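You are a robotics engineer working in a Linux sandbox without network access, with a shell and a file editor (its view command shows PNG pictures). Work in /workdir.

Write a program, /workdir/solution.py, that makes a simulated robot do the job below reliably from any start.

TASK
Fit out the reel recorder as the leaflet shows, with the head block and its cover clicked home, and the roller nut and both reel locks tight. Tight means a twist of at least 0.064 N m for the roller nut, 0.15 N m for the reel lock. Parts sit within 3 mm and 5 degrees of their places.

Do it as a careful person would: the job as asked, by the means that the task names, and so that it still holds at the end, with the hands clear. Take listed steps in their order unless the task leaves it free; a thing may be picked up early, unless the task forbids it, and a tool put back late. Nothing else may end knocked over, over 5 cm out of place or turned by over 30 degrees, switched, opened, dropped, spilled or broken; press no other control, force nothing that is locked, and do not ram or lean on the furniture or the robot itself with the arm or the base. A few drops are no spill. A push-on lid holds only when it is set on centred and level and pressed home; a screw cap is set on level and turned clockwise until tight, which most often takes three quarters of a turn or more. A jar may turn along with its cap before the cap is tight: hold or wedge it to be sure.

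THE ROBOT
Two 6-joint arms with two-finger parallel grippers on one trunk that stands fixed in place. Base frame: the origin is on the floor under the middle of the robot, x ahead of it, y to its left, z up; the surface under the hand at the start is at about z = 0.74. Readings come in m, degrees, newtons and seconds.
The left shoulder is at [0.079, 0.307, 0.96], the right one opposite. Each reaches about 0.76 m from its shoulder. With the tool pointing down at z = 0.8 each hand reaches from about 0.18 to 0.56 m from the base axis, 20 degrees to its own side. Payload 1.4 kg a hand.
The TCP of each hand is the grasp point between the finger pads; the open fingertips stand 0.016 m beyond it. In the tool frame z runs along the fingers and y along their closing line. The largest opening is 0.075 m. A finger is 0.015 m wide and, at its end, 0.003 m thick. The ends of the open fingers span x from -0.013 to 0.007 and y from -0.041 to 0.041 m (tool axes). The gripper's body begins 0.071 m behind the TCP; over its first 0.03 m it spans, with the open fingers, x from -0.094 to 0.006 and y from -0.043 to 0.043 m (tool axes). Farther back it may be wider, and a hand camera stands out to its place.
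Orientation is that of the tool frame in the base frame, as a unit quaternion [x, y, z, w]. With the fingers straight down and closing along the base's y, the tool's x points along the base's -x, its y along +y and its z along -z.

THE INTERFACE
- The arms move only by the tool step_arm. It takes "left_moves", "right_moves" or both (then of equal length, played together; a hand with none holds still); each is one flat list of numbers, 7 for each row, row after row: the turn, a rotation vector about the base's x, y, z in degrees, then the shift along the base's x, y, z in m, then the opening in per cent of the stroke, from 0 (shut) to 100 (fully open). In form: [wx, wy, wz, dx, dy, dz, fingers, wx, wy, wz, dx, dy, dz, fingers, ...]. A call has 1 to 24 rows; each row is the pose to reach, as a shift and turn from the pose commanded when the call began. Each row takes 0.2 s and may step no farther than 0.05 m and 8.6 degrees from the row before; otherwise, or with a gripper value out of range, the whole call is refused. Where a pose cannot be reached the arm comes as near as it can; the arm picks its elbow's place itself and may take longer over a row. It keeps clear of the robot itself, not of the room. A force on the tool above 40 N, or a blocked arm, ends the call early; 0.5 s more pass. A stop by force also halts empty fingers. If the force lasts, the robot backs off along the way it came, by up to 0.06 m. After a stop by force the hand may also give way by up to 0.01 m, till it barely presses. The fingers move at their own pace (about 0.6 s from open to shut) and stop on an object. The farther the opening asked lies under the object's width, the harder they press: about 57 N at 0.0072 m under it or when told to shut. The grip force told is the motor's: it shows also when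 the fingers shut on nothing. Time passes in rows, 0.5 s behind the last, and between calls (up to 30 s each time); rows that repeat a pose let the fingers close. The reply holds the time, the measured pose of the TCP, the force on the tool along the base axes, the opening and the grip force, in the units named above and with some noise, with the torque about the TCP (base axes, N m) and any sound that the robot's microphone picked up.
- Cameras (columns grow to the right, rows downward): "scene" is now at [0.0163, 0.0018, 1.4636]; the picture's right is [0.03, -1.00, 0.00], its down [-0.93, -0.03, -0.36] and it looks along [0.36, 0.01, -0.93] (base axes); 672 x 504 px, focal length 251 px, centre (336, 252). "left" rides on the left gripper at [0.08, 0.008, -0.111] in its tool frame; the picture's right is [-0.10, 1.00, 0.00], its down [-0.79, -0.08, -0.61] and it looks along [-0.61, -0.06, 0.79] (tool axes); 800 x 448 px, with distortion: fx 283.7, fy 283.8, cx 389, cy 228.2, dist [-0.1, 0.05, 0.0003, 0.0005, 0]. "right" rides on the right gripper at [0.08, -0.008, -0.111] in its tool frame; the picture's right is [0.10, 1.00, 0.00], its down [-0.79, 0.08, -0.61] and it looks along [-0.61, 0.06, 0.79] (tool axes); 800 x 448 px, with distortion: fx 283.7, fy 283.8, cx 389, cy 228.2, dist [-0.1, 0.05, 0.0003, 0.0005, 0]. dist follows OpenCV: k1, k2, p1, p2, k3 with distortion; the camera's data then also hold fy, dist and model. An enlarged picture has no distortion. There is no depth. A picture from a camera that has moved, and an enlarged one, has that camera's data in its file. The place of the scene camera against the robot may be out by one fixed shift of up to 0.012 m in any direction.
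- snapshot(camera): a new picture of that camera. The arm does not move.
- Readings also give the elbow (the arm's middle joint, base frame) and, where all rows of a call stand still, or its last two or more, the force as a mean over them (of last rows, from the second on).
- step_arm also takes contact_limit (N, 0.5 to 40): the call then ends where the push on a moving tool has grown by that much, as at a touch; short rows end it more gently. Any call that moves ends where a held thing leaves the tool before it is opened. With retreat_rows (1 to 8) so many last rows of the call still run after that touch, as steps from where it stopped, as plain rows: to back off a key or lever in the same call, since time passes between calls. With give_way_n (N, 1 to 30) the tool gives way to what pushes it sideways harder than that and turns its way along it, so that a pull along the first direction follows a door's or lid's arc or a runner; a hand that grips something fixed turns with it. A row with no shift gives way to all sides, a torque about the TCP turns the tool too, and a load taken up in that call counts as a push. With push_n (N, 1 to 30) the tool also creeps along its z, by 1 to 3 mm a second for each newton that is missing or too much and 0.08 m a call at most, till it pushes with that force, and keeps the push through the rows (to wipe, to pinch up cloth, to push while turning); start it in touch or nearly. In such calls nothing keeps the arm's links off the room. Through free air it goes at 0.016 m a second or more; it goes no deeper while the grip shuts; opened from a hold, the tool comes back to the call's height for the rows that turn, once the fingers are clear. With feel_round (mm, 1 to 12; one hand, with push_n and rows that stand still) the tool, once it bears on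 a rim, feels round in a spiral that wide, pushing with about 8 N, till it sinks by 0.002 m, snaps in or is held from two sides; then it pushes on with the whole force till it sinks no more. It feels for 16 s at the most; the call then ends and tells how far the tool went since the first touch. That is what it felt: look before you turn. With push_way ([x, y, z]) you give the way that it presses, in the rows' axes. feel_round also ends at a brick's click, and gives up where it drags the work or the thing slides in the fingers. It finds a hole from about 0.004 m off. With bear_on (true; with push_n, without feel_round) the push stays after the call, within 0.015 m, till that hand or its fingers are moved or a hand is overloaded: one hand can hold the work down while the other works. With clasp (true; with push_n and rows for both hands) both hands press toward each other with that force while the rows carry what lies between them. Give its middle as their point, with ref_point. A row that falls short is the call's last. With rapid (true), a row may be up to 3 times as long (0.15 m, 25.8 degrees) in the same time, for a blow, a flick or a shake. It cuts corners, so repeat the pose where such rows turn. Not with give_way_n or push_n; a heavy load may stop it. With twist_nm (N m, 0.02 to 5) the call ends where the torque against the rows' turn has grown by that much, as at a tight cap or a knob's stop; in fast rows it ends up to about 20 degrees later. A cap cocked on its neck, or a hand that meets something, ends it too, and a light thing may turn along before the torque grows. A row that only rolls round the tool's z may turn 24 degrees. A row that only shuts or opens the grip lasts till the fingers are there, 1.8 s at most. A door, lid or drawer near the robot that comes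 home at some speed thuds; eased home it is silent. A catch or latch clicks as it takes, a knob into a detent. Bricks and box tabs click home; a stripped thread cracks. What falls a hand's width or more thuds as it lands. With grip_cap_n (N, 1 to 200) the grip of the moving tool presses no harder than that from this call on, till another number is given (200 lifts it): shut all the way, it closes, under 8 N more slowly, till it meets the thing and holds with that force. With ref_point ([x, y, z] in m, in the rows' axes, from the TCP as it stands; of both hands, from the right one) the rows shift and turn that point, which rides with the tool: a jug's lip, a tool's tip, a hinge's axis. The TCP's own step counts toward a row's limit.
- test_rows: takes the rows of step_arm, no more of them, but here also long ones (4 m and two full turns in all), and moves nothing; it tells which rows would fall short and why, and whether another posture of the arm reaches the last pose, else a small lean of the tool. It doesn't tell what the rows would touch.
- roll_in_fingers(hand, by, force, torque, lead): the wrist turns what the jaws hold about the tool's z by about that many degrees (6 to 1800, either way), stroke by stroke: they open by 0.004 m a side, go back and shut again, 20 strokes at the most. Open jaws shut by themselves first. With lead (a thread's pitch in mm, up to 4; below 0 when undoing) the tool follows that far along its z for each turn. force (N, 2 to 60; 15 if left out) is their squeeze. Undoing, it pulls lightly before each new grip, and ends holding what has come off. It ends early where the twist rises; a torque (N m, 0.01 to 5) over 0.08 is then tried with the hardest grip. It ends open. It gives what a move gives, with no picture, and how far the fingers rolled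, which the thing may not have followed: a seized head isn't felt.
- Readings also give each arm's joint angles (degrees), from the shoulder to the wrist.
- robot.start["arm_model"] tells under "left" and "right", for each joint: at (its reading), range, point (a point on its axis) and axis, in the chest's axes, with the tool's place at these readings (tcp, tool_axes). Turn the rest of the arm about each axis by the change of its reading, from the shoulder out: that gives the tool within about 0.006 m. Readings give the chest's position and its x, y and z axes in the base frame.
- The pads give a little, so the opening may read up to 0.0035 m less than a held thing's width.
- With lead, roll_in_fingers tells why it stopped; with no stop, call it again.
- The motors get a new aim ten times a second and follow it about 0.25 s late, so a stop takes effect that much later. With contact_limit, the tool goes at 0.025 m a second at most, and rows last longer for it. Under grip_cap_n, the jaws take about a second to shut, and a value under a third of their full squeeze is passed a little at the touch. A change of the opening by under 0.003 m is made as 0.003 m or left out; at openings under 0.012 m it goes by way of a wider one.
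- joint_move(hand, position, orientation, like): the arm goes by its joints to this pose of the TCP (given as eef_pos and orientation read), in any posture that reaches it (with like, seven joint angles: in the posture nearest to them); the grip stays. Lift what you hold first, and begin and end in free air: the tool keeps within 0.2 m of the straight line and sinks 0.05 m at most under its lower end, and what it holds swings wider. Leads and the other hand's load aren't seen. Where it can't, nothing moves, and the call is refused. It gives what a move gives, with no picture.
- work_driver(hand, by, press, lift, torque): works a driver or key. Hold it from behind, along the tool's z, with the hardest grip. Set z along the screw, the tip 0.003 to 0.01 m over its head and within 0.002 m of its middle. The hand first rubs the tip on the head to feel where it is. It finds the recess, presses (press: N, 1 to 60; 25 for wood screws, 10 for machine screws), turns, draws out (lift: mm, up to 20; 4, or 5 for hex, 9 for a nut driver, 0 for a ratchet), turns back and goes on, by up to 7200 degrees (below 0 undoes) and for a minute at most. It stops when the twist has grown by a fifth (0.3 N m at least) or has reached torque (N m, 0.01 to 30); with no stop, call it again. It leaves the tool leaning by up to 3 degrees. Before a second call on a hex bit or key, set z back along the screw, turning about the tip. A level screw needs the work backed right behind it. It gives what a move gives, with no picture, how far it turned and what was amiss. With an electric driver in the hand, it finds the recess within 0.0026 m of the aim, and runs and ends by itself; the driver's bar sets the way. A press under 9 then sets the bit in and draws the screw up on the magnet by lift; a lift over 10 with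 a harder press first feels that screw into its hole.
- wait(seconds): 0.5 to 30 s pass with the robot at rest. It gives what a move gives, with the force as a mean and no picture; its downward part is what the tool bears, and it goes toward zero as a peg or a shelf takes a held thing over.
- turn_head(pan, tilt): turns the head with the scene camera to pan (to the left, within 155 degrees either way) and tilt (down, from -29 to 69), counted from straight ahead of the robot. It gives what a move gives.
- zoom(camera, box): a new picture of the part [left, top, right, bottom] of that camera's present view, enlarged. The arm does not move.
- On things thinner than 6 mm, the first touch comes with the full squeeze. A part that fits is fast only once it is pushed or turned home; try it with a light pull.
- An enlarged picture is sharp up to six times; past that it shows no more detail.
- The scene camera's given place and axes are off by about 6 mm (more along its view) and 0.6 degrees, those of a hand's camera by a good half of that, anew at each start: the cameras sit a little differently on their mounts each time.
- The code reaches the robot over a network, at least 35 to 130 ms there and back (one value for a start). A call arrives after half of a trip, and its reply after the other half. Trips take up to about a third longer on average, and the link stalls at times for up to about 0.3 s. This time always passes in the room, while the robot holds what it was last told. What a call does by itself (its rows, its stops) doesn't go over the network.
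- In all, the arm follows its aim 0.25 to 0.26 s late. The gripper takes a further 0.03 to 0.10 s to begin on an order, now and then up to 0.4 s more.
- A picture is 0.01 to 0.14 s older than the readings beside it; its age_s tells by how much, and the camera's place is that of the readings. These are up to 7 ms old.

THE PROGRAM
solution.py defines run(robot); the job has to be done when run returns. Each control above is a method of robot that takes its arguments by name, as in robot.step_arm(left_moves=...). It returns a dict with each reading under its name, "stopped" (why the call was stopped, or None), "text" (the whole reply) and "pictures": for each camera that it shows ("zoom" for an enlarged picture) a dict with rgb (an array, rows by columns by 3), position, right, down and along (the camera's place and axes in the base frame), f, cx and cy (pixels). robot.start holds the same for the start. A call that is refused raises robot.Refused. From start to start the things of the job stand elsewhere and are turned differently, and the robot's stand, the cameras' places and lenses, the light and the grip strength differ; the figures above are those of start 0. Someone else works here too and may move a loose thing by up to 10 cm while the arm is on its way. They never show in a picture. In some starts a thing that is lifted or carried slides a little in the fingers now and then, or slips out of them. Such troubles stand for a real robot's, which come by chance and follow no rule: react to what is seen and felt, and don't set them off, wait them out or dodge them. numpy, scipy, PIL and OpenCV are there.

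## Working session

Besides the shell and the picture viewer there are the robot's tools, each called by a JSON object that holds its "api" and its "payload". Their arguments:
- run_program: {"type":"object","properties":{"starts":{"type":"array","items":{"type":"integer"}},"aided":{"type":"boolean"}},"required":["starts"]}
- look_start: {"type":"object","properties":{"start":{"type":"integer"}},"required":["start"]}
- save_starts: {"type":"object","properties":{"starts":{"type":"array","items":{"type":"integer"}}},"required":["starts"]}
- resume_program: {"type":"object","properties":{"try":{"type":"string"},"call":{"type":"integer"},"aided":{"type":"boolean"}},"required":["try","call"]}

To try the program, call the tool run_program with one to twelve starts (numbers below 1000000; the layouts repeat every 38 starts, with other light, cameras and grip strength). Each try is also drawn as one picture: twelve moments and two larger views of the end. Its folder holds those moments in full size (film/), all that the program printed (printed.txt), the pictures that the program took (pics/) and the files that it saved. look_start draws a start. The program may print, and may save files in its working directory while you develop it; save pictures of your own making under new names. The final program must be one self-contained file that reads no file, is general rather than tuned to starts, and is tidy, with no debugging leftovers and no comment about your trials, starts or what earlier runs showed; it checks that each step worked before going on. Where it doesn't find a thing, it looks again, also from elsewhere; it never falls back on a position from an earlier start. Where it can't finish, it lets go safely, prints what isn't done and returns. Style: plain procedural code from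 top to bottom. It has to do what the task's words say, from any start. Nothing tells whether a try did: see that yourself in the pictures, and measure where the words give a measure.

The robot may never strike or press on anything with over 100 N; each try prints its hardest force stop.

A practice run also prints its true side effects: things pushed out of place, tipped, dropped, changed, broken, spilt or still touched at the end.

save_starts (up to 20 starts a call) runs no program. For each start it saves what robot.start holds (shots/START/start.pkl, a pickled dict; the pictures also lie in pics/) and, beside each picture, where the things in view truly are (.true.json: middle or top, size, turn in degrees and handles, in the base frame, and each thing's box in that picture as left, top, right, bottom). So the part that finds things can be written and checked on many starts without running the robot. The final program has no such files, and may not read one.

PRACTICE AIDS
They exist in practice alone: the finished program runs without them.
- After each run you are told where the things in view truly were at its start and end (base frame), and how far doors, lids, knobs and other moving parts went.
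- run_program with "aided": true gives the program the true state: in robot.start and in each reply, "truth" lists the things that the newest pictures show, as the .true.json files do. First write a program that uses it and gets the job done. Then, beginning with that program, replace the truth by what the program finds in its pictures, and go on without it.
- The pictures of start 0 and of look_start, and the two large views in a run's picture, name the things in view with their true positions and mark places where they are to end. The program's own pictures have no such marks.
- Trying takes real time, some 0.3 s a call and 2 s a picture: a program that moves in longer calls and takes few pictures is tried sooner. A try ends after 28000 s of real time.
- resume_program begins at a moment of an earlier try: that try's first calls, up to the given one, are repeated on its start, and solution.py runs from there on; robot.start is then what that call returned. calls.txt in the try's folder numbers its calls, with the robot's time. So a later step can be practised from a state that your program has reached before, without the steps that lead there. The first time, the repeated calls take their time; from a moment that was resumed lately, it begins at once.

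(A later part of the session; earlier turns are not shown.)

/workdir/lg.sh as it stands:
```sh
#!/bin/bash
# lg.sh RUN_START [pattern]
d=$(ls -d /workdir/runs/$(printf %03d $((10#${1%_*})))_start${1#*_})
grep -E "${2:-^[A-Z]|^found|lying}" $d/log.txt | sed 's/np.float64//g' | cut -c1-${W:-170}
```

{"api": "run_program", "payload": {"starts": [40,44,45,46,48,52,53,57,47,41,43,56]}}

```text
start 40: the program ran to its end; ended at 2071 s after 1395 calls; force stops 0; side effects: none; picture: runs/024_start40/film.png
truly, at the start (base frame, m): reel recorder middle [0.361, 0.02, 0.79], turned -90.0 degrees; guide roller middle [0.265, 0.331, 0.748], turned -139.0 degrees; guide roller middle [0.456, -0.426, 0.748], turned -131.0 degrees; rubber pinch roller middle [0.335, 0.402, 0.746], turned 122.0 degrees; red tape reel middle [0.441, -0.24, 0.746], turned -58.0 degrees; empty blue reel middle [0.42, 0.258, 0.746], turned -96.0 degrees; head block middle [0.535, 0.401, 0.749], turned -86.0 degrees; head cover middle [0.363, -0.51, 0.756], turned 48.0 degrees; reel lock middle [0.542, 0.193, 0.749], turned 113.0 degrees; reel lock middle [0.633, -0.391, 0.749], turned -51.0 degrees
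truly, at the end (base frame, m): reel recorder middle [0.361, 0.02, 0.79], turned -90.0 degrees; guide roller middle [0.299, 0.136, 0.822], turned -169.0 degrees; guide roller middle [0.299, -0.097, 0.822], turned -158.0 degrees; rubber pinch roller middle [0.287, -0.04, 0.82], turned 120.0 degrees; red tape reel middle [0.403, 0.095, 0.822], turned -88.0 degrees; empty blue reel middle [0.403, -0.056, 0.822], turned -88.0 degrees; head cover middle [0.295, 0.048, 0.826], turned 90.0 degrees; roller nut middle [0.287, -0.041, 0.833], turned -92.0 degrees; reel lock middle [0.403, 0.096, 0.837], turned 70.0 degrees; reel lock middle [0.403, -0.056, 0.837], turned 41.0 degrees
All parts are fitted.

start 44: the program ran to its end; ended at 1930 s after 1224 calls; force stops 0; side effects: none; picture: runs/024_start44/film.png
truly, at the start (base frame, m): reel recorder middle [0.345, -0.023, 0.79], turned 174.0 degrees; guide roller middle [0.55, 0.428, 0.748], turned -37.0 degrees; guide roller middle [0.573, 0.016, 0.748], turned 110.0 degrees; rubber pinch roller middle [0.602, 0.426, 0.746], turned 116.0 degrees; red tape reel middle [0.371, -0.283, 0.746], turned -42.0 degrees; empty blue reel middle [0.595, 0.231, 0.746], turned 56.0 degrees; head block middle [0.304, 0.307, 0.749], turned 153.0 degrees; head cover middle [0.373, -0.436, 0.756], turned 117.0 degrees; roller nut middle [0.492, -0.25, 0.747], turned 1.0 degrees; reel lock middle [0.39, 0.284, 0.749], turned 54.0 degrees; reel lock middle [0.477, -0.404, 0.749], turned -2.0 degrees; recorder leaflet middle [0.709, -0.097, 0.873], turned -90.0 degrees
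truly, at the end (base frame, m): reel recorder middle [0.344, -0.023, 0.79], turned 174.0 degrees; guide roller middle [0.235, 0.051, 0.822], turned -102.0 degrees; guide roller middle [0.466, 0.026, 0.822], turned 90.0 degrees; rubber pinch roller middle [0.292, 0.057, 0.82], turned -9.0 degrees; red tape reel middle [0.415, -0.073, 0.822], turned 176.0 degrees; empty blue reel middle [0.264, -0.057, 0.822], turned -3.0 degrees; head cover middle [0.379, 0.039, 0.826], turned 174.0 degrees; roller nut middle [0.293, 0.056, 0.833], turned 116.0 degrees; reel lock middle [0.265, -0.057, 0.837], turned 69.0 degrees; reel lock middle [0.416, -0.073, 0.837], turned 84.0 degrees
All parts are fitted.

start 45: the program ran to its end; ended at 1978 s after 1104 calls; force stops 0; side effects: none; picture: runs/024_start45/film.png
truly, at the start (base frame, m): reel recorder middle [0.435, 0.104, 0.79], turned 1.0 degrees; guide roller middle [0.535, 0.56, 0.748], turned -128.0 degrees; guide roller middle [0.645, -0.195, 0.748], turned 48.0 degrees; rubber pinch roller middle [0.609, 0.503, 0.746], turned -100.0 degrees; red tape reel middle [0.415, -0.129, 0.746], turned -106.0 degrees; empty blue reel middle [0.498, 0.336, 0.746], turned -100.0 degrees; head block middle [0.67, 0.394, 0.749], turned 111.0 degrees; head cover middle [0.51, -0.312, 0.756], turned -94.0 degrees; roller nut middle [0.409, -0.389, 0.747], turned -13.0 degrees; reel lock middle [0.379, 0.504, 0.749], turned -129.0 degrees; reel lock middle [0.364, -0.244, 0.749], turned -126.0 degrees
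truly, at the end (base frame, m): reel recorder middle [0.435, 0.104, 0.79], turned 1.0 degrees; guide roller middle [0.553, 0.045, 0.822], turned 177.0 degrees; guide roller middle [0.32, 0.04, 0.822], turned 155.0 degrees; rubber pinch roller middle [0.496, 0.032, 0.82], turned -163.0 degrees; red tape reel middle [0.358, 0.145, 0.822], turned 178.0 degrees; empty blue reel middle [0.51, 0.149, 0.822], turned 141.0 degrees; head cover middle [0.408, 0.038, 0.826], turned 2.0 degrees; roller nut middle [0.497, 0.032, 0.833], turned 34.0 degrees; reel lock middle [0.51, 0.148, 0.837], turned 123.0 degrees; reel lock middle [0.358, 0.144, 0.837], turned -138.0 degrees
All parts are fitted.

start 46: the program ran to its end; ended at 2004 s after 1311 calls; force stops 1, the hardest at 47 N; side effects: none; picture: runs/024_start46/film.png
truly, at the start (base frame, m): reel recorder middle [0.32, 0.021, 0.79], turned -82.0 degrees; guide roller middle [0.567, 0.479, 0.748], turned 6.0 degrees; guide roller middle [0.205, -0.211, 0.748], turned -81.0 degrees; rubber pinch roller middle [0.568, 0.416, 0.746], turned -50.0 degrees; red tape reel middle [0.425, -0.247, 0.746], turned 179.0 degrees; empty blue reel middle [0.396, 0.359, 0.746], turned -27.0 degrees; head block middle [0.249, 0.316, 0.749], turned 155.0 degrees; head cover middle [0.298, -0.244, 0.756], turned -4.0 degrees; roller nut middle [0.41, -0.421, 0.747], turned -55.0 degrees; reel lock middle [0.297, 0.546, 0.749], turned -126.0 degrees; reel lock middle [0.576, -0.175, 0.749], turned -22.0 degrees
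truly, at the end (base frame, m): reel recorder middle [0.32, 0.021, 0.79], turned -82.0 degrees; guide roller middle [0.243, 0.128, 0.822], turned 136.0 degrees; guide roller middle [0.273, -0.102, 0.822], turned -126.0 degrees; rubber pinch roller middle [0.254, -0.048, 0.82], turned -52.0 degrees; red tape reel middle [0.351, 0.101, 0.822], turned -84.0 degrees; empty blue reel middle [0.371, -0.048, 0.822], turned -79.0 degrees; head cover middle [0.25, 0.04, 0.826], turned 98.0 degrees; roller nut middle [0.254, -0.048, 0.833], turned -58.0 degrees; reel lock middle [0.351, 0.102, 0.837], turned -146.0 degrees; reel lock middle [0.371, -0.049, 0.837], turned -70.0 degrees
All parts are fitted.

start 48: the program ran to its end; ended at 2230 s after 1404 calls; force stops 0; side effects: none; picture: runs/024_start48/film.png
truly, at the start (base frame, m): reel recorder middle [0.389, 0.096, 0.79], turned 176.0 degrees; guide roller middle [0.374, 0.531, 0.748], turned -148.0 degrees; guide roller middle [0.403, -0.398, 0.748], turned -100.0 degrees; rubber pinch roller middle [0.315, 0.609, 0.746], turned -177.0 degrees; red tape reel middle [0.373, -0.183, 0.746], turned -90.0 degrees; empty blue reel middle [0.324, 0.356, 0.746], turned 144.0 degrees; head block middle [0.591, 0.472, 0.749], turned -70.0 degrees; head cover middle [0.237, -0.286, 0.756], turned -92.0 degrees; roller nut middle [0.295, -0.072, 0.747], turned -143.0 degrees; reel lock middle [0.381, 0.586, 0.749], turned 150.0 degrees; reel lock middle [0.537, -0.283, 0.749], turned -54.0 degrees
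truly, at the end (base frame, m): reel recorder middle [0.389, 0.096, 0.79], turned 176.0 degrees; guide roller middle [0.509, 0.15, 0.822], turned -150.0 degrees; guide roller middle [0.278, 0.165, 0.822], turned 23.0 degrees; rubber pinch roller middle [0.334, 0.174, 0.82], turned -161.0 degrees; red tape reel middle [0.463, 0.048, 0.822], turned 177.0 degrees; empty blue reel middle [0.311, 0.06, 0.822], turned -6.0 degrees; head cover middle [0.422, 0.16, 0.826], turned -4.0 degrees; roller nut middle [0.335, 0.174, 0.833], turned 170.0 degrees; reel lock middle [0.462, 0.049, 0.837], turned 104.0 degrees; reel lock middle [0.311, 0.059, 0.837], turned -89.0 degrees
All parts are fitted.

start 52: the program ran to its end; ended at 1840 s after 1131 calls; force stops 0; side effects: none; picture: runs/024_start52/film.png
truly, at the start (base frame, m): reel recorder middle [0.411, 0.011, 0.79], turned -85.0 degrees; guide roller middle [0.482, 0.22, 0.748], turned 46.0 degrees; guide roller middle [0.25, -0.217, 0.748], turned -70.0 degrees; rubber pinch roller middle [0.344, 0.215, 0.746], turned -64.0 degrees; red tape reel middle [0.456, -0.256, 0.746], turned -84.0 degrees; empty blue reel middle [0.492, 0.41, 0.746], turned 50.0 degrees; head block middle [0.291, 0.4, 0.749], turned -78.0 degrees; head cover middle [0.388, -0.385, 0.756], turned 129.0 degrees; roller nut middle [0.659, -0.333, 0.747], turned -69.0 degrees; reel lock middle [0.296, 0.498, 0.749], turned -117.0 degrees; reel lock middle [0.473, -0.419, 0.749], turned 40.0 degrees
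truly, at the end (base frame, m): reel recorder middle [0.411, 0.011, 0.79], turned -85.0 degrees; guide roller middle [0.34, 0.122, 0.822], turned 37.0 degrees; guide roller middle [0.358, -0.109, 0.822], turned -48.0 degrees; rubber pinch roller middle [0.342, -0.054, 0.82], turned -80.0 degrees; red tape reel middle [0.447, 0.09, 0.822], turned -86.0 degrees; empty blue reel middle [0.458, -0.061, 0.822], turned 94.0 degrees; head cover middle [0.343, 0.034, 0.826], turned -85.0 degrees; roller nut middle [0.342, -0.054, 0.833], turned -6.0 degrees; reel lock middle [0.447, 0.09, 0.837], turned -132.0 degrees; reel lock middle [0.459, -0.061, 0.837], turned 7.0 degrees
All parts are fitted.

start 53: the program ran to its end; ended at 1733 s after 999 calls; force stops 2, the hardest at 40 N; side effects: none; picture: runs/024_start53/film.png
truly, at the start (base frame, m): reel recorder middle [0.391, 0.116, 0.79], turned 16.0 degrees; guide roller middle [0.531, 0.528, 0.748], turned -98.0 degrees; guide roller middle [0.32, -0.222, 0.748], turned 56.0 degrees; rubber pinch roller middle [0.424, 0.322, 0.746], turned -10.0 degrees; red tape reel middle [0.503, -0.217, 0.746], turned 101.0 degrees; empty blue reel middle [0.558, 0.388, 0.746], turned 103.0 degrees; head block middle [0.534, 0.587, 0.749], turned -177.0 degrees; head cover middle [0.669, -0.338, 0.756], turned -148.0 degrees; roller nut middle [0.533, -0.32, 0.747], turned 100.0 degrees; reel lock middle [0.272, 0.407, 0.749], turned 69.0 degrees; reel lock middle [0.288, -0.121, 0.749], turned 147.0 degrees
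truly, at the end (base frame, m): reel recorder middle [0.391, 0.116, 0.79], turned 16.0 degrees; guide roller middle [0.52, 0.088, 0.822], turned -95.0 degrees; guide roller middle [0.296, 0.024, 0.822], turned 14.0 degrees; rubber pinch roller middle [0.469, 0.061, 0.82], turned 14.0 degrees; red tape reel middle [0.306, 0.135, 0.822], turned -161.0 degrees; empty blue reel middle [0.452, 0.177, 0.822], turned 14.0 degrees; head cover middle [0.382, 0.044, 0.826], turned -164.0 degrees; roller nut middle [0.469, 0.061, 0.833], turned 155.0 degrees; reel lock middle [0.453, 0.177, 0.837], turned -117.0 degrees; reel lock middle [0.306, 0.135, 0.837], turned -83.0 degrees
All parts are fitted.

start 57: the program ran to its end; ended at 530 s after 400 calls; force stops 0; side effects: none; picture: runs/024_start57/film.png
truly, at the start (base frame, m): reel recorder middle [0.406, 0.183, 0.79], turned -91.0 degrees; guide roller middle [0.604, 0.613, 0.748], turned 54.0 degrees; guide roller middle [0.352, -0.189, 0.748], turned 109.0 degrees; rubber pinch roller middle [0.483, 0.405, 0.746], turned 111.0 degrees; red tape reel middle [0.334, -0.076, 0.746], turned -8.0 degrees; empty blue reel middle [0.339, 0.443, 0.746], turned -106.0 degrees; head block middle [0.569, 0.274, 0.749], turned -150.0 degrees; head cover middle [0.555, -0.084, 0.756], turned 18.0 degrees; roller nut middle [0.535, -0.157, 0.747], turned 133.0 degrees; reel lock middle [0.495, 0.641, 0.749], turned -172.0 degrees; reel lock middle [0.431, -0.265, 0.749], turned -170.0 degrees
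truly, at the end (base frame, m): reel recorder middle [0.406, 0.183, 0.79], turned -91.0 degrees; guide roller middle [0.346, 0.3, 0.822], turned -24.0 degrees; guide roller middle [0.343, 0.068, 0.822], turned 81.0 degrees; rubber pinch roller middle [0.483, 0.405, 0.746], turned 111.0 degrees; red tape reel middle [0.334, -0.076, 0.746], turned -8.0 degrees; empty blue reel middle [0.339, 0.443, 0.746], turned -106.0 degrees; head block middle [0.34, 0.212, 0.826], turned -90.0 degrees; head cover middle [0.341, 0.217, 0.829], turned 89.0 degrees; roller nut middle [0.535, -0.157, 0.747], turned 133.0 degrees; reel lock middle [0.495, 0.641, 0.749], turned -172.0 degrees; reel lock middle [0.431, -0.265, 0.749], turned -170.0 degrees
Not done: head cover, pinch roller, roller nut, red reel, blue reel, reel lock, reel lock

start 47: the program ran to its end; ended at 1675 s after 910 calls; force stops 0; side effects: none; picture: runs/024_start47/film.png
truly, at the start (base frame, m): reel recorder middle [0.401, 0.053, 0.79], turned -85.0 degrees; guide roller middle [0.28, 0.368, 0.748], turned -151.0 degrees; guide roller middle [0.628, -0.288, 0.748], turned -172.0 degrees; rubber pinch roller middle [0.442, 0.519, 0.746], turned -115.0 degrees; red tape reel middle [0.358, -0.353, 0.746], turned 74.0 degrees; empty blue reel middle [0.449, 0.31, 0.746], turned -88.0 degrees; head block middle [0.587, 0.371, 0.749], turned 142.0 degrees; head cover middle [0.416, -0.206, 0.756], turned 39.0 degrees; roller nut middle [0.219, -0.053, 0.747], turned 101.0 degrees; reel lock middle [0.602, 0.481, 0.749], turned 165.0 degrees; reel lock middle [0.502, -0.26, 0.749], turned -103.0 degrees
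truly, at the end (base frame, m): reel recorder middle [0.401, 0.053, 0.79], turned -85.0 degrees; guide roller middle [0.329, 0.164, 0.822], turned -163.0 degrees; guide roller middle [0.348, -0.068, 0.822], turned -82.0 degrees; rubber pinch roller middle [0.332, -0.012, 0.82], turned -108.0 degrees; red tape reel middle [0.436, 0.133, 0.822], turned 98.0 degrees; empty blue reel middle [0.449, -0.018, 0.822], turned -87.0 degrees; head cover middle [0.333, 0.076, 0.826], turned 95.0 degrees; roller nut middle [0.332, -0.013, 0.833], turned 31.0 degrees; reel lock middle [0.436, 0.133, 0.837], turned 173.0 degrees; reel lock middle [0.449, -0.019, 0.837], turned -158.0 degrees
All parts are fitted.

start 41: the program ran to its end; ended at 1775 s after 995 calls; force stops 0; side effects: none; picture: runs/024_start41/film.png
truly, at the start (base frame, m): reel recorder middle [0.383, -0.022, 0.79], turned -176.0 degrees; guide roller middle [0.633, 0.395, 0.748], turned 122.0 degrees; guide roller middle [0.412, -0.391, 0.748], turned -28.0 degrees; rubber pinch roller middle [0.473, 0.449, 0.746], turned 102.0 degrees; red tape reel middle [0.329, -0.258, 0.746], turned -98.0 degrees; empty blue reel middle [0.28, 0.259, 0.746], turned 11.0 degrees; head block middle [0.433, 0.372, 0.749], turned 158.0 degrees; head cover middle [0.468, -0.536, 0.756], turned 60.0 degrees; roller nut middle [0.593, -0.452, 0.747], turned 34.0 degrees; reel lock middle [0.336, 0.151, 0.749], turned 93.0 degrees; reel lock middle [0.659, -0.305, 0.749], turned 80.0 degrees
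truly, at the end (base frame, m): reel recorder middle [0.383, -0.022, 0.79], turned -176.0 degrees; guide roller middle [0.494, 0.047, 0.822], turned 113.0 degrees; guide roller middle [0.263, 0.031, 0.822], turned -37.0 degrees; rubber pinch roller middle [0.318, 0.048, 0.82], turned -67.0 degrees; red tape reel middle [0.461, -0.059, 0.822], turned 6.0 degrees; empty blue reel middle [0.31, -0.069, 0.822], turned 0.0 degrees; head cover middle [0.406, 0.045, 0.826], turned 4.0 degrees; roller nut middle [0.318, 0.047, 0.833], turned 163.0 degrees; reel lock middle [0.31, -0.07, 0.837], turned 102.0 degrees; reel lock middle [0.462, -0.059, 0.837], turned 40.0 degrees
All parts are fitted.

start 43: the program ran to its end; ended at 2350 s after 1517 calls; force stops 0; side effects: none; picture: runs/024_start43/film.png
truly, at the start (base frame, m): reel recorder middle [0.463, 0.099, 0.79], turned -93.0 degrees; guide roller middle [0.575, 0.458, 0.748], turned 18.0 degrees; guide roller middle [0.648, -0.31, 0.748], turned 60.0 degrees; rubber pinch roller middle [0.436, 0.651, 0.746], turned 0.0 degrees; red tape reel middle [0.45, -0.168, 0.746], turned -48.0 degrees; empty blue reel middle [0.508, 0.358, 0.746], turned -86.0 degrees; head block middle [0.658, 0.372, 0.749], turned 94.0 degrees; head cover middle [0.747, -0.222, 0.756], turned -69.0 degrees; roller nut middle [0.398, -0.353, 0.747], turned 48.0 degrees; reel lock middle [0.639, 0.298, 0.749], turned -71.0 degrees; reel lock middle [0.552, -0.322, 0.749], turned -133.0 degrees
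truly, at the end (base frame, m): reel recorder middle [0.463, 0.099, 0.79], turned -93.0 degrees; guide roller middle [0.408, 0.218, 0.822], turned 59.0 degrees; guide roller middle [0.395, -0.014, 0.822], turned 175.0 degrees; rubber pinch roller middle [0.386, 0.044, 0.82], turned -34.0 degrees; red tape reel middle [0.509, 0.173, 0.822], turned -94.0 degrees; empty blue reel middle [0.501, 0.022, 0.822], turned -94.0 degrees; head cover middle [0.399, 0.131, 0.826], turned 87.0 degrees; roller nut middle [0.386, 0.043, 0.833], turned -141.0 degrees; reel lock middle [0.51, 0.173, 0.837], turned -40.0 degrees; reel lock middle [0.501, 0.021, 0.837], turned -118.0 degrees
All parts are fitted.

start 56: the program ran to its end; ended at 2875 s after 1836 calls; force stops 0; side effects: none; picture: runs/024_start56/film.png
truly, at the start (base frame, m): reel recorder middle [0.506, -0.059, 0.79], turned -90.0 degrees; guide roller middle [0.579, 0.249, 0.748], turned 175.0 degrees; guide roller middle [0.564, -0.321, 0.748], turned -1.0 degrees; rubber pinch roller middle [0.781, 0.329, 0.746], turned -164.0 degrees; red tape reel middle [0.56, -0.485, 0.746], turned 46.0 degrees; empty blue reel middle [0.438, 0.21, 0.746], turned -45.0 degrees; head block middle [0.451, 0.445, 0.749], turned -19.0 degrees; head cover middle [0.778, -0.29, 0.756], turned -116.0 degrees; roller nut middle [0.334, -0.212, 0.747], turned 155.0 degrees; reel lock middle [0.556, 0.373, 0.749], turned 114.0 degrees; reel lock middle [0.426, -0.349, 0.749], turned 55.0 degrees
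truly, at the end (base frame, m): reel recorder middle [0.506, -0.059, 0.79], turned -90.0 degrees; guide roller middle [0.444, 0.057, 0.822], turned -161.0 degrees; guide roller middle [0.445, -0.175, 0.822], turned -163.0 degrees; rubber pinch roller middle [0.432, -0.119, 0.82], turned -153.0 degrees; red tape reel middle [0.548, 0.017, 0.822], turned 107.0 degrees; empty blue reel middle [0.548, -0.134, 0.822], turned -92.0 degrees; head cover middle [0.44, -0.031, 0.826], turned -89.0 degrees; roller nut middle [0.433, -0.119, 0.833], turned 82.0 degrees; reel lock middle [0.548, 0.017, 0.837], turned 74.0 degrees; reel lock middle [0.549, -0.135, 0.837], turned -42.0 degrees
All parts are fitted.
```

```bash
cd /workdir; W=150 ./lg.sh 24_57 'PLAN|CONTACT|FITTED|STROKES|STEP|lined|  press|  held|stopped' | awk '/PLAN head cover/{f=1} f'; grep -h "stopped in\|out of reach" runs/024_*/log.txt | grep -v "torque against" | cut -c1-420
```

```text
PLAN head cover right 30 7.9 False call 234
  held 0.86 481 [ 0.05 -0.1   0.86 -0.5   0.14 -0.05]
  held 0.85 485 [-0.02  0.    0.03 -0.02  0.05 -0.  ]
  lined up 1 roll -27
  held 0.84 487 [-2.15  0.1   0.54  0.18  4.6   0.02]
CONTACT head cover [ 5.23  0.58 -2.71 -0.27 -0.14  0.01]
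  lined up 4 roll -27
  held 0.83 469 [ 2.42  0.31 -2.22  0.23  4.26  0.05]
CONTACT head cover [-0.36  0.35  0.05 -0.26  0.15  0.02]
  held 0.84 469 [ 2.37  0.32 -2.2   0.25  4.29  0.06]
CONTACT head cover [ 0.18  0.05  0.2  -0.27  0.01 -0.04]
  lined up 4 roll -29
  held 0.8 469 [ 2.44  0.33 -2.22  0.25  4.24  0.06]
CONTACT head cover [-1.98 -0.14  0.32 -0.74  0.71  0.92]
  lined up 4 roll -28
  held 0.83 469 [ 2.55  0.34 -2.22  0.29  3.94  0.07]
CONTACT head cover [-0.53  0.26  0.05 -0.41  0.33  0.15]
  held 0.84 468 [ 2.35  0.45 -2.06  0.57  4.31  0.14]
CONTACT head cover [ 2.88  0.42 -2.36 -1.47 -0.34 -1.01]
  press 8 [ 1.02 -1.44  0.83 -0.7   0.07 -0.3 ] False False
  press 14 [ 0.26 -1.2  -0.78 -0.76  0.17 -0.26] False False
  press 20 [-1.52  0.28 -4.17 -0.49  0.73 -0.22] False False
[352 t463 r send5] p [344.91 210.   842.95] lag [-0.25 12.56  5.82  7.09  4.14 -0.43] F [-0.8, -3.7, 3.2] op 40.0  stopped in row 5 (right hand): the 
  press 26 [ 1.98 -0.79  2.09 -0.84 -0.29 -0.22] False False
FITTED head cover 0.63 412 [ 0.19  0.5   2.88 -0.66  1.46  0.09] False
  press 8 [-1.41  0.24 -0.44 -0.09  0.32 -0.33] False False
  press 14 [-1.82  0.29 -2.15 -0.14  0.49 -0.32] False False
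  press 20 [-3.52  1.97 -5.36  0.1   1.   -0.23] False False
[371 t489 r send5] p [344.1  204.55 840.44] lag [-0.14 12.21  6.26  6.47  3.96 -0.36] F [-1.2, -1.1, 3.2] op 40.0  stopped in row 5 (right hand): the 
  press 26 [-0.45  0.73  0.46 -0.16  0.17 -0.25] False False
FITTED head cover 0.55 429 [-0.06  0.28  2.76 -1.14  1.55  0.5 ] False
  press 8 [-1.54  0.69 -0.36 -0.19  0.48 -0.19] False False
  press 14 [-2.25  0.65 -2.27 -0.21  0.85 -0.17] False False
  press 20 [-4.05  1.8  -5.58 -0.03  1.3  -0.13] False False
[390 t514 r send5] p [344.6  204.54 842.76] lag [-0.23 12.11  6.47  6.23  3.73 -0.26] F [0.4, 1.0, 5.1] op 40.0  stopped in row 5 (right hand): the ar
  press 26 [-0.83  0.6   0.13 -0.4   0.42 -0.21] False False
FITTED head cover 0.6 422 [ 0.1   0.27  2.43 -0.87  0.15 -0.73] False
STEP head cover False call 398 t 520.9 cpu 64
[440 t697 r send16] p [280.85 -40.47 846.28] lag [-0.2  -4.99  6.95 -1.95  0.18 31.55] F [-0.9, -0.6, 0.1] op 19.3 {'twist_nm': 0.096} stopped in row 11 (right hand): the torque grew by the amount asked; the commanded pose is now the measured one
  stroke True turned 168 total 2164 [-0.06, -0.02, -0.19] stopped in row 11 (right hand): the torque grew by the amount asked; the commanded pose is now the measured one
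[447 t710 r send16] p [281.71 -40.07 847.35] lag [-8.27  6.03 -9.66  2.25  0.68 89.57] F [2.2, 4.4, 1.1] op 19.9 {'twist_nm': 0.096} stopped in row 4 (right hand): the torque grew by the amount asked; the commanded pose is now the measured one
  stroke True turned 6 total 2170 [0.06, -0.12, -0.2] stopped in row 4 (right hand): the torque grew by the amount asked; the commanded pose is now the measured one
[1217 t1702 l send16] p [395.73  96.61 849.92] lag [-0.48 -3.83  6.11 -1.78 -0.79 24.54] F [-2.0, 1.7, -0.5] op 28.1 {'twist_nm': 0.22499999999999998} stopped in row 12 (left hand): the torque grew by the amount asked; the commanded pose is now the measured one
  stroke True turned 176 total 2174 [0.0, -0.06, -0.17] stopped in row 12 (left hand): the torque grew by the amount asked; the commanded pose is now the measured one
[1224 t1716 l send16] p [395.96  97.53 849.82] lag [ -6.77  11.31 -16.38   6.04   0.46  94.42] F [5.3, -2.1, 3.2] op 28.2 {'twist_nm': 0.22499999999999998} stopped in row 4 (left hand): the torque grew by the amount asked; the commanded pose is now the measured one
  stroke True turned 3 total 2177 [0.01, -0.14, -0.22] stopped in row 4 (left hand): the torque grew by the amount asked; the commanded pose is now the measured one
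[1378 t2042 r send16] p [396.59 -54.69 848.29] lag [ 0.45 -3.94  5.79 -2.81  0.63 18.31] F [-6.8, -2.3, 0.6] op 28.3 {'twist_nm': 0.22499999999999998} stopped in row 13 (right hand): the torque grew by the amount asked; the commanded pose is now the measured one
  stroke True turned 183 total 2175 [0.12, 0.17, -0.46] stopped in row 13 (right hand): the torque grew by the amount asked; the commanded pose is now the measured one
[1385 t2055 r send16] p [398.93 -56.26 849.32] lag [-10.8    9.07 -17.6   10.18  -8.12  89.63] F [5.9, 6.5, 3.1] op 28.2 {'twist_nm': 0.22499999999999998} stopped in row 4 (right hand): the torque grew by the amount asked; the commanded pose is now the measured one
  stroke True turned 4 total 2179 [-0.17, 0.2, -0.35] stopped in row 4 (right hand): the torque grew by the amount asked; the commanded pose is now the measured one
[506 t844 l send16] p [318.17  48.95 845.39] lag [-0.96 -3.19  4.99 -1.74  0.52 19.89] F [-1.0, 1.2, -0.8] op 19.5 {'twist_nm': 0.096} stopped in row 12 (left hand): the torque grew by the amount asked; the commanded pose is now the measured one
  stroke True turned 180 total 2173 [0.14, 0.27, -0.12] stopped in row 12 (left hand): the torque grew by the amount asked; the commanded pose is now the measured one
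[513 t857 l send16] p [316.82  46.46 844.22] lag [ -6.86  10.36 -14.25   4.94   0.76  91.33] F [4.1, -2.2, 2.4] op 19.5 {'twist_nm': 0.096} stopped in row 4 (left hand): the torque grew by the amount asked; the commanded pose is now the measured one
  stroke True turned 6 total 2180 [-0.09, -0.11, -0.18] stopped in row 4 (left hand): the torque grew by the amount asked; the commanded pose is now the measured one
[821 t1409 r send16] p [458.8  -59.28 847.7 ] lag [-0.26 -0.77  0.59  1.66  0.45  4.68] F [-2.6, -1.3, -0.3] op 28.1 {'twist_nm': 0.22499999999999998} stopped in row 16 (right hand): the torque grew by the amount asked; the commanded pose is now the measured one
  stroke True turned 196 total 2194 [0.01, 0.03, -0.26] stopped in row 16 (right hand): the torque grew by the amount asked; the commanded pose is now the measured one
[829 t1426 r send16] p [460.96 -63.24 848.37] lag [-3.25  5.29 -6.6  -2.6   5.79 75.14] F [7.1, 5.1, 3.3] op 28.3 {'twist_nm': 0.22499999999999998} stopped in row 7 (right hand): the torque grew by the amount asked; the commanded pose is now the measured one
  stroke True turned 26 total 2220 [0.11, -0.09, -0.12] stopped in row 7 (right hand): the torque grew by the amount asked; the commanded pose is now the measured one
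[978 t1745 r send16] p [308.15 -72.03 844.75] lag [-0.44 -2.72  3.4  -0.16 -0.05 18.46] F [-3.4, -0.4, 0.9] op 28.1 {'twist_nm': 0.22499999999999998} stopped in row 13 (right hand): the torque grew by the amount asked; the commanded pose is now the measured one
  stroke True turned 184 total 2180 [-0.38, 0.23, -0.24] stopped in row 13 (right hand): the torque grew by the amount asked; the commanded pose is now the measured one
[985 t1758 r send16] p [308.21 -71.38 847.22] lag [ -8.17   7.25 -11.26   4.02   0.42  91.94] F [1.1, 3.0, 1.0] op 28.1 {'twist_nm': 0.22499999999999998} stopped in row 3 (right hand): the torque grew by the amount asked; the commanded pose is now the measured one
  stroke True turned 4 total 2184 [0.0, -0.03, -0.33] stopped in row 3 (right hand): the torque grew by the amount asked; the commanded pose is now the measured one
[349 t434 r send17] p [ 606.63 -212.79  813.74] lag [ 26.29 -28.6   31.46   4.23 -17.82 -34.35] F [0.0, 0.0, 0.7] op 0.0  stopped in row 5 (right hand): the held thing left the tool; the commanded pose is now the measured one
[921 t1306 l send16] p [396.08  43.19 846.25] lag [ 0.37 -1.58  1.93 -0.28  0.92  7.46] F [-0.6, 0.1, -0.2] op 19.6 {'twist_nm': 0.096} stopped in row 14 (left hand): the torque grew by the amount asked; the commanded pose is now the measured one
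  stroke True turned 193 total 2187 [0.12, 0.04, -0.16] stopped in row 14 (left hand): the torque grew by the amount asked; the commanded pose is now the measured one
[928 t1320 l send16] p [391.65  40.19 846.74] lag [ -7.21   5.33 -10.32   3.52   0.08  85.96] F [2.0, -2.0, 0.8] op 19.6 {'twist_nm': 0.096} stopped in row 4 (left hand): the torque grew by the amount asked; the commanded pose is now the measured one
  stroke True turned 11 total 2198 [-0.1, -0.06, -0.19] stopped in row 4 (left hand): the torque grew by the amount asked; the commanded pose is now the measured one
[1323 t1941 l send16] p [518.88 168.1  847.13] lag [ 0.57 -1.85  2.13  1.42 -1.88 10.42] F [0.6, 0.4, 0.5] op 28.0 {'twist_nm': 0.22499999999999998} stopped in row 15 (left hand): the torque grew by the amount asked; the commanded pose is now the measured one
  stroke True turned 190 total 2182 [0.11, 0.4, -0.31] stopped in row 15 (left hand): the torque grew by the amount asked; the commanded pose is now the measured one
[1331 t1957 l send16] p [519.1  169.2  850.72] lag [-3.42  3.43 -6.68 -2.48  7.21 87.15] F [2.8, 0.2, 0.6] op 28.0 {'twist_nm': 0.22499999999999998} stopped in row 4 (left hand): the torque grew by the amount asked; the commanded pose is now the measured one
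  stroke True turned 13 total 2195 [0.09, -0.02, -0.41] stopped in row 4 (left hand): the torque grew by the amount asked; the commanded pose is now the measured one
[1500 t2324 l send21] p [506.47  17.88 851.7 ] lag [  4.15  14.24 -24.19  25.61  26.95  76.32] F [0.7, -0.2, -0.5] op 28.8 {'twist_nm': 0.22499999999999998} stopped in row 9 (left hand): the torque grew by the amount asked; the commanded pose is now the measured one
  stroke True turned 50 total 2163 [-0.05, -0.01, -0.32] stopped in row 9 (left hand): the torque grew by the amount asked; the commanded pose is now the measured one
[1507 t2335 l send21] p [505.77  15.17 851.19] lag [  6.41   6.05  -8.12   7.19  42.67 122.52] F [-6.9, 6.4, -0.1] op 28.0 {'twist_nm': 0.22499999999999998} stopped in row 3 (left hand): the torque grew by the amount asked; the commanded pose is now the measured one
  stroke True turned 5 total 2168 [0.0, -0.09, -0.32] stopped in row 3 (left hand): the torque grew by the amount asked; the commanded pose is now the measured one
[466 t749 l send16] p [284.28  56.99 845.88] lag [-0.09 -1.24  1.97 -0.24 -0.39  9.15] F [-1.3, 2.9, -1.5] op 19.2 {'twist_nm': 0.096} stopped in row 15 (left hand): the torque grew by the amount asked; the commanded pose is now the measured one
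  stroke True turned 192 total 2190 [0.18, 0.14, -0.19] stopped in row 15 (left hand): the torque grew by the amount asked; the commanded pose is now the measured one
[473 t764 l send16] p [283.88  57.4  844.89] lag [ -7.73   8.87 -11.44   3.43   0.79  83.99] F [3.6, -1.5, 1.7] op 19.5 {'twist_nm': 0.096} stopped in row 4 (left hand): the torque grew by the amount asked; the commanded pose is now the measured one
  stroke True turned 13 total 2203 [-0.04, -0.05, -0.16] stopped in row 4 (left hand): the torque grew by the amount asked; the commanded pose is now the measured one
[1058 t1576 r send16] p [405.33 -72.18 849.59] lag [ 0.1  -1.79  2.51 -0.61  0.55 10.31] F [-4.3, -1.0, -2.4] op 28.2 {'twist_nm': 0.22499999999999998} stopped in row 14 (right hand): the torque grew by the amount asked; the commanded pose is now the measured one
  stroke True turned 192 total 2184 [-0.01, 0.27, -0.27] stopped in row 14 (right hand): the torque grew by the amount asked; the commanded pose is now the measured one
[1066 t1592 r send16] p [408.31 -75.77 850.1 ] lag [ -6.74   6.7  -12.35   3.95   0.34  86.8 ] F [4.1, 4.1, 2.3] op 28.2 {'twist_nm': 0.22499999999999998} stopped in row 4 (right hand): the torque grew by the amount asked; the commanded pose is now the measured one
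  stroke True turned 10 total 2193 [0.14, -0.14, -0.14] stopped in row 4 (right hand): the torque grew by the amount asked; the commanded pose is now the measured one
[1207 t1899 r send16] p [254.16 -56.94 848.91] lag [ 0.6  -2.07  2.8  -0.26 -0.54 14.59] F [-4.0, -1.8, -1.1] op 28.2 {'twist_nm': 0.22499999999999998} stopped in row 13 (right hand): the torque grew by the amount asked; the commanded pose is now the measured one
  stroke True turned 186 total 2178 [-0.09, 0.22, -0.27] stopped in row 13 (right hand): the torque grew by the amount asked; the commanded pose is now the measured one
[1214 t1913 r send16] p [256.86 -57.88 849.71] lag [-8.88  5.6  -8.29  1.06 -0.81 87.31] F [1.8, 3.2, 1.9] op 28.2 {'twist_nm': 0.22499999999999998} stopped in row 4 (right hand): the torque grew by the amount asked; the commanded pose is now the measured one
  stroke True turned 8 total 2186 [0.16, -0.08, -0.13] stopped in row 4 (right hand): the torque grew by the amount asked; the commanded pose is now the measured one
[539 t929 l send24] p [499.88  29.78 848.42] lag [ 0.46  3.89 -4.03  4.33  1.51  7.34] F [2.7, -0.3, 2.2] op 19.6 {'twist_nm': 0.096} stopped in row 22 (left hand): the torque grew by the amount asked; the commanded pose is now the measured one
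  stroke True turned 135 total 2092 [-0.02, 0.03, -0.14] stopped in row 22 (left hand): the torque grew by the amount asked; the commanded pose is now the measured one
[545 t942 l send23] p [496.77  25.8  849.05] lag [  2.82   7.67 -11.06  11.73  32.03 122.74] F [-4.2, 2.9, -0.4] op 20.0 {'twist_nm': 0.096} stopped in row 5 (left hand): the torque grew by the amount asked; the commanded pose is now the measured one
  stroke True turned 18 total 2109 [-0.12, -0.05, -0.19] stopped in row 5 (left hand): the torque grew by the amount asked; the commanded pose is now the measured one
[551 t951 l send23] p [495.62  23.57 848.18] lag [  3.04   3.99  -4.18   4.39  33.76 137.02] F [-5.5, 5.9, 0.2] op 19.6 {'twist_nm': 0.096} stopped in row 3 (left hand): the torque grew by the amount asked; the commanded pose is now the measured one
  stroke True turned 4 total 2114 [-0.06, -0.01, -0.19] stopped in row 3 (left hand): the torque grew by the amount asked; the commanded pose is now the measured one
[940 t1618 l send16] p [358.58 141.23 846.89] lag [-8.48  3.12 -5.66  0.82 -0.44 76.3 ] F [3.6, -0.2, 1.4] op 28.0 {'twist_nm': 0.22499999999999998} stopped in row 6 (left hand): the torque grew by the amount asked; the commanded pose is now the measured one
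  stroke True turned 19 total 2202 [-0.16, -0.08, -0.32] stopped in row 6 (left hand): the torque grew by the amount asked; the commanded pose is now the measured one
[946 t1629 l send16] p [359.76 142.39 846.74] lag [-8.61  2.83 -5.11  0.77  0.07 73.7 ] F [5.5, -0.7, 1.7] op 28.0 {'twist_nm': 0.22499999999999998} stopped in row 7 (left hand): the torque grew by the amount asked; the commanded pose is now the measured one
  stroke True turned 22 total 2224 [-0.17, -0.11, -0.27] stopped in row 7 (left hand): the torque grew by the amount asked; the commanded pose is now the measured one
[1088 t1954 l send16] p [512.15 143.94 846.18] lag [-3.34  4.13 -8.8  -1.93  7.08 94.27] F [-0.2, -0.4, 0.6] op 29.2 {'twist_nm': 0.22499999999999998} stopped in row 3 (left hand): the torque grew by the amount asked; the commanded pose is now the measured one
< truncated lines 100-123 >
...manded pose is now the measured one
[892 t1641 r send16] p [447.13 -26.17 848.73] lag [-0.11 -2.14  2.95  1.03 -0.62 15.37] F [-3.3, -1.3, 0.6] op 28.0 {'twist_nm': 0.22499999999999998} stopped in row 14 (right hand): the torque grew by the amount asked; the commanded pose is now the measured one
  stroke True turned 183 total 2175 [-0.15, 0.14, -0.47] stopped in row 14 (right hand): the torque grew by the amount asked; the commanded pose is now the measured one
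[900 t1657 r send16] p [449.21 -28.34 849.9 ] lag [ -3.26   7.22 -10.14  -2.94   6.67  92.4 ] F [5.8, 4.5, 2.6] op 28.0 {'twist_nm': 0.22499999999999998} stopped in row 5 (right hand): the torque grew by the amount asked; the commanded pose is now the measured one
  stroke True turned 9 total 2184 [0.06, -0.19, -0.46] stopped in row 5 (right hand): the torque grew by the amount asked; the commanded pose is now the measured one
[598 t932 l send16] p [350.79 172.6  844.57] lag [ 0.69 -2.33  3.1  -0.4   0.   14.7 ] F [-1.5, 0.6, -0.3] op 19.6 {'twist_nm': 0.096} stopped in row 13 (left hand): the torque grew by the amount asked; the commanded pose is now the measured one
  stroke True turned 186 total 2178 [0.05, 0.16, -0.08] stopped in row 13 (left hand): the torque grew by the amount asked; the commanded pose is now the measured one
[605 t946 l send16] p [348.92 170.73 844.26] lag [-9.55  4.91 -7.67  1.27  0.5  89.97] F [4.2, 0.1, 2.0] op 19.6 {'twist_nm': 0.096} stopped in row 4 (left hand): the torque grew by the amount asked; the commanded pose is now the measured one
  stroke True turned 5 total 2183 [-0.09, -0.18, -0.11] stopped in row 4 (left hand): the torque grew by the amount asked; the commanded pose is now the measured one
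[1230 t1851 l send15] p [477.49  44.61 849.48] lag [ 0.71 -4.27  6.7   0.94 -1.15 31.68] F [-2.5, 1.9, 0.4] op 28.4 {'twist_nm': 0.22499999999999998} stopped in row 10 (left hand): the torque grew by the amount asked; the commanded pose is now the measured one
  stroke True turned 152 total 2182 [-0.08, -0.02, -0.43] stopped in row 10 (left hand): the torque grew by the amount asked; the commanded pose is now the measured one
[1238 t1866 l send15] p [476.7   43.74 850.01] lag [-3.75  2.1  -5.08 -0.49  8.15 82.95] F [-0.1, -0.8, 0.8] op 28.2 {'twist_nm': 0.22499999999999998} stopped in row 4 (left hand): the torque grew by the amount asked; the commanded pose is now the measured one
  stroke True turned 9 total 2191 [0.01, -0.03, -0.13] stopped in row 4 (left hand): the torque grew by the amount asked; the commanded pose is now the measured one
[1352 t2097 l send16] p [322.71  53.42 852.87] lag [ -7.28   8.8  -11.98   3.75  -0.12  83.84] F [3.6, -1.9, 1.4] op 28.0 {'twist_nm': 0.22499999999999998} stopped in row 5 (left hand): the torque grew by the amount asked; the commanded pose is now the measured one
  stroke True turned 13 total 1206 [-0.52, -0.36, -0.02] stopped in row 5 (left hand): the torque grew by the amount asked; the commanded pose is now the measured one
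[1388 t2202 l send16] p [323.84  54.04 850.26] lag [-0.52 -2.86  4.3  -1.38  0.25 18.44] F [-1.1, 2.5, 0.2] op 27.8 {'twist_nm': 0.22499999999999998} stopped in row 13 (left hand): the torque grew by the amount asked; the commanded pose is now the measured one
  stroke True turned 182 total 2186 [0.06, 0.12, -0.39] stopped in row 13 (left hand): the torque grew by the amount asked; the commanded pose is now the measured one
[1395 t2216 l send16] p [323.07  53.1  850.  ] lag [ -7.31  10.36 -14.22   4.6    0.6   93.78] F [3.5, -2.3, 2.7] op 28.0 {'twist_nm': 0.22499999999999998} stopped in row 3 (left hand): the torque grew by the amount asked; the commanded pose is now the measured one
  stroke True turned 3 total 2189 [-0.07, -0.05, -0.34] stopped in row 3 (left hand): the torque grew by the amount asked; the commanded pose is now the measured one
[584 t872 l send16] p [326.58 -54.03 846.84] lag [-5.69  2.35 -5.96  1.99 -0.57 63.92] F [2.7, -0.9, 0.6] op 19.4 {'twist_nm': 0.096} stopped in row 7 (left hand): the torque grew by the amount asked; the commanded pose is now the measured one
  stroke True turned 35 total 2024 [-0.29, 0.01, -0.09] stopped in row 7 (left hand): the torque grew by the amount asked; the commanded pose is now the measured one
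[591 t888 l send16] p [331.96 -50.36 847.75] lag [-0.4  -8.96 15.2  -6.42  0.83 50.09] F [-0.9, 2.5, -2.3] op 19.4 {'twist_nm': 0.096} stopped in row 8 (left hand): the torque grew by the amount asked; the commanded pose is now the measured one
  stroke True turned 149 total 2174 [0.01, 0.1, -0.11] stopped in row 8 (left hand): the torque grew by the amount asked; the commanded pose is now the measured one
[598 t900 l send16] p [327.82 -55.65 846.57] lag [ -7.13   7.34 -14.65   5.6   -0.74  94.23] F [6.2, -5.4, 2.9] op 19.4 {'twist_nm': 0.096} stopped in row 3 (left hand): the torque grew by the amount asked; the commanded pose is now the measured one
  stroke True turned 3 total 2177 [-0.06, 0.01, -0.15] stopped in row 3 (left hand): the torque grew by the amount asked; the commanded pose is now the measured one
[938 t1446 l send16] p [433.9   90.56 846.33] lag [-5.67  2.91 -6.63  2.35  0.1  60.27] F [7.0, -2.1, 2.8] op 29.3 {'twist_nm': 0.22499999999999998} stopped in row 8 (left hand): the torque grew by the amount asked; the commanded pose is now the measured one
  stroke True turned 39 total 2178 [-0.06, -0.02, -0.35] stopped in row 8 (left hand): the torque grew by the amount asked; the commanded pose is now the measured one
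[945 t1457 l send16] p [434.35  90.45 846.89] lag [ -6.62   8.69 -16.45   6.29  -0.46  94.33] F [7.3, -3.3, 2.2] op 29.3 {'twist_nm': 0.22499999999999998} stopped in row 4 (left hand): the torque grew by the amount asked; the commanded pose is now the measured one
  stroke True turned 4 total 2182 [0.14, 0.1, -0.3] stopped in row 4 (left hand): the torque grew by the amount asked; the commanded pose is now the measured one
[1052 t1646 r send16] p [448.63 -64.26 854.36] lag [ -5.69  13.64 -22.46   9.64   0.72  86.61] F [7.0, 6.1, 2.4] op 28.5 {'twist_nm': 0.22499999999999998} stopped in row 5 (right hand): the torque grew by the amount asked; the commanded pose is now the measured one
  stroke True turned 12 total 812 [-0.04, -0.07, -0.09] stopped in row 5 (right hand): the torque grew by the amount asked; the commanded pose is now the measured one
[1093 t1761 r send16] p [449.07 -65.32 851.86] lag [ -5.56  13.1  -19.79   9.16   0.62  83.6 ] F [2.7, 3.9, 1.7] op 28.1 {'twist_nm': 0.22499999999999998} stopped in row 4 (right hand): the torque grew by the amount asked; the commanded pose is now the measured one
  stroke True turned 15 total 1823 [0.25, -0.41, -0.04] stopped in row 4 (right hand): the torque grew by the amount asked; the commanded pose is now the measured one
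[1107 t1794 r send16] p [448.65 -64.32 850.72] lag [ -5.7   13.86 -22.87   9.73   0.69  88.17] F [8.4, 5.8, 3.2] op 28.1 {'twist_nm': 0.22499999999999998} stopped in row 5 (right hand): the torque grew by the amount asked; the commanded pose is now the measured one
  stroke True turned 10 total 2034 [-0.08, -0.04, -0.1] stopped in row 5 (right hand): the torque grew by the amount asked; the commanded pose is now the measured one
[1114 t1810 r send16] p [444.07 -61.9  848.67] lag [-1.33 -7.6  12.49 -5.74  0.39 37.1 ] F [-10.2, -5.0, 0.0] op 28.1 {'twist_nm': 0.22499999999999998} stopped in row 10 (right hand): the torque grew by the amount asked; the commanded pose is now the measured one
  stroke True turned 162 total 2196 [0.02, -0.05, -0.29] stopped in row 10 (right hand): the torque grew by the amount asked; the commanded pose is now the measured one
[1121 t1823 r send16] p [447.58 -62.62 850.12] lag [ -5.96  14.82 -24.45  10.72   0.74  91.88] F [6.2, 7.3, 3.8] op 28.9 {'twist_nm': 0.22499999999999998} stopped in row 3 (right hand): the torque grew by the amount asked; the commanded pose is now the measured one
  stroke True turned 6 total 2202 [-0.02, 0.08, -0.38] stopped in row 3 (right hand): the torque grew by the amount asked; the commanded pose is now the measured one
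[172 t238 l send5] p [502.04 607.98 757.41] lag [-0.31  3.61 -6.88  2.7  -1.24 -0.11] F [-10.4, -5.7, -3.8] op 75.0  stopped in row 5 (left hand): the force on the tool passed its limit at 40 N (the readings are from after the stop); the commanded pose is now the measured one
[203 t290 l send6] p [510.01 614.41 768.08] lag [ 0.54  4.54 -5.93  3.19 -0.83  0.77] F [-13.4, -7.6, 1.2] op 75.0  stopped in row 6 (left hand): the force on the tool passed its limit at 40 N (the readings are from after the stop); the commanded pose is now the measured one
[516 t804 l send16] p [461.21  79.1  843.14] lag [ -3.96   7.61 -11.63   5.32  -0.08  50.02] F [11.0, -4.0, 2.5] op 19.5 {'twist_nm': 0.096} stopped in row 10 (left hand): the torque grew by the amount asked; the commanded pose is now the measured one
  stroke True turned 50 total 1648 [0.03, 0.07, -0.13] stopped in row 10 (left hand): the torque grew by the amount asked; the commanded pose is now the measured one
[564 t897 l send16] p [464.6   84.76 849.04] lag [ -0.36   7.61 -10.36  15.96  -0.85  39.16] F [6.0, -2.2, 1.8] op 19.4 {'twist_nm': 0.096} stopped in row 10 (left hand): the torque grew by the amount asked; the commanded pose is now the measured one
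  stroke True turned 163 total 2184 [-0.04, 0.05, -0.09] stopped in row 10 (left hand): the torque grew by the amount asked; the commanded pose is now the measured one
[572 t912 l send16] p [459.78  78.56 848.38] lag [  2.25  -4.44  11.17 -19.14  21.35  89.65] F [-4.7, 4.2, -0.1] op 19.4 {'twist_nm': 0.096} stopped in row 4 (left hand): the torque grew by the amount asked; the commanded pose is now the measured one
  stroke True turned 15 total 2200 [-0.01, -0.01, -0.18] stopped in row 4 (left hand): the torque grew by the amount asked; the commanded pose is now the measured one
[829 t1380 l send16] p [296.92 148.05 848.22] lag [-1.   -2.98  3.54 -0.53  0.96 17.71] F [-0.9, 2.3, 0.6] op 28.2 {'twist_nm': 0.22499999999999998} stopped in row 13 (left hand): the torque grew by the amount asked; the commanded pose is now the measured one
  stroke True turned 182 total 2175 [0.1, -0.01, -0.26] stopped in row 13 (left hand): the torque grew by the amount asked; the commanded pose is now the measured one
[836 t1393 l send16] p [294.73 145.01 849.23] lag [ -9.28   9.55 -11.17   2.01   0.6   89.57] F [2.8, -0.3, 2.6] op 28.2 {'twist_nm': 0.22499999999999998} stopped in row 4 (left hand): the torque grew by the amount asked; the commanded pose is now the measured one
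  stroke True turned 5 total 2180 [-0.09, -0.07, -0.39] stopped in row 4 (left hand): the torque grew by the amount asked; the commanded pose is now the measured one
[983 t1704 l send16] p [439.48 196.72 846.34] lag [ 0.41 -1.15  1.38 -0.06 -0.55  5.8 ] F [-3.4, 2.0, -0.4] op 28.2 {'twist_nm': 0.22499999999999998} stopped in row 15 (left hand): the torque grew by the amount asked; the commanded pose is now the measured one
  stroke True turned 194 total 2186 [0.03, 0.05, -0.3] stopped in row 15 (left hand): the torque grew by the amount asked; the commanded pose is now the measured one
[990 t1719 l send16] p [441.5  200.99 845.94] lag [-7.14  4.5  -8.85  2.83 -0.06 78.38] F [5.7, -0.2, 1.4] op 28.3 {'twist_nm': 0.22499999999999998} stopped in row 6 (left hand): the torque grew by the amount asked; the commanded pose is now the measured one
  stroke True turned 19 total 2204 [-0.13, -0.05, -0.12] stopped in row 6 (left hand): the torque grew by the amount asked; the commanded pose is now the measured one
[1246 t1812 r send15] p [ 428.06 -123.21  845.72] lag [-7.58  1.52 -3.34  1.16  0.24 74.71] F [1.5, 1.8, 1.0] op 19.4 {'twist_nm': 0.096} stopped in row 5 (right hand): the torque grew by the amount asked; the commanded pose is now the measured one
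  stroke True turned 16 total 2209 [-0.02, -0.12, -0.17] stopped in row 5 (right hand): the torque grew by the amount asked; the commanded pose is now the measured one
[1255 t1825 r send15] p [ 427.18 -127.57  845.09] lag [-7.44  1.51 -3.69  0.39  0.46 75.76] F [0.2, 2.0, -0.2] op 19.4 {'twist_nm': 0.096} stopped in row 4 (right hand): the torque grew by the amount asked; the commanded pose is now the measured one
  stroke True turned 14 total 2223 [-0.01, -0.14, -0.17] stopped in row 4 (right hand): the torque grew by the amount asked; the commanded pose is now the measured one
[1621 t2449 l send20] p [542.62  22.63 846.2 ] lag [ 1.05  6.18 -8.8   9.12  3.05  9.81] F [10.4, -3.3, 3.6] op 29.2 {'twist_nm': 0.22499999999999998} stopped in row 18 (left hand): the torque grew by the amount asked; the commanded pose is now the measured one
  stroke True turned 107 total 2167 [0.07, 0.12, -0.31] stopped in row 18 (left hand): the torque grew by the amount asked; the commanded pose is now the measured one
[1627 t2461 l send20] p [539.58  17.18 848.12] lag [ 12.14   9.27 -14.78  14.86  60.25 106.52] F [-10.4, 9.6, -3.3] op 29.2 {'twist_nm': 0.22499999999999998} stopped in row 4 (left hand): the torque grew by the amount asked; the commanded pose is now the measured one
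  stroke True turned 10 total 2176 [-0.12, -0.18, -0.34] stopped in row 4 (left hand): the torque grew by the amount asked; the commanded pose is now the measured one
[1820 t2851 r send13] p [ 545.1  -137.7   853.29] lag [  1.68  -8.43  16.55 -20.18  18.51  73.73] F [-13.9, -3.8, 0.0] op 29.2 {'twist_nm': 0.22499999999999998} stopped in row 4 (right hand): the torque grew by the amount asked; the commanded pose is now the measured one
  stroke True turned 8 total 2178 [-0.03, 0.0, -0.29] stopped in row 4 (right hand): the torque grew by the amount asked; the commanded pose is now the measured one
[1826 t2859 r send13] p [ 545.25 -139.29  847.65] lag [  1.78  -9.75  17.84 -21.78  18.6   78.58] F [-13.8, -1.8, -0.5] op 28.9 {'twist_nm': 0.22499999999999998} stopped in row 4 (right hand): the torque grew by the amount asked; the commanded pose is now the measured one
  stroke True turned 4 total 2182 [-0.01, 0.06, -0.18] stopped in row 4 (right hand): the torque grew by the amount asked; the commanded pose is now the measured one
[352 t463 r send5] p [344.91 210.   842.95] lag [-0.25 12.56  5.82  7.09  4.14 -0.43] F [-0.8, -3.7, 3.2] op 40.0  stopped in row 5 (right hand): the arm was blocked; the commanded pose is now the measured one
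[371 t489 r send5] p [344.1  204.55 840.44] lag [-0.14 12.21  6.26  6.47  3.96 -0.36] F [-1.2, -1.1, 3.2] op 40.0  stopped in row 5 (right hand): the arm was blocked; the commanded pose is now the measured one
[390 t514 r send5] p [344.6  204.54 842.76] lag [-0.23 12.11  6.47  6.23  3.73 -0.26] F [0.4, 1.0, 5.1] op 40.0  stopped in row 5 (right hand): the arm was blocked; the commanded pose is now the measured one
```

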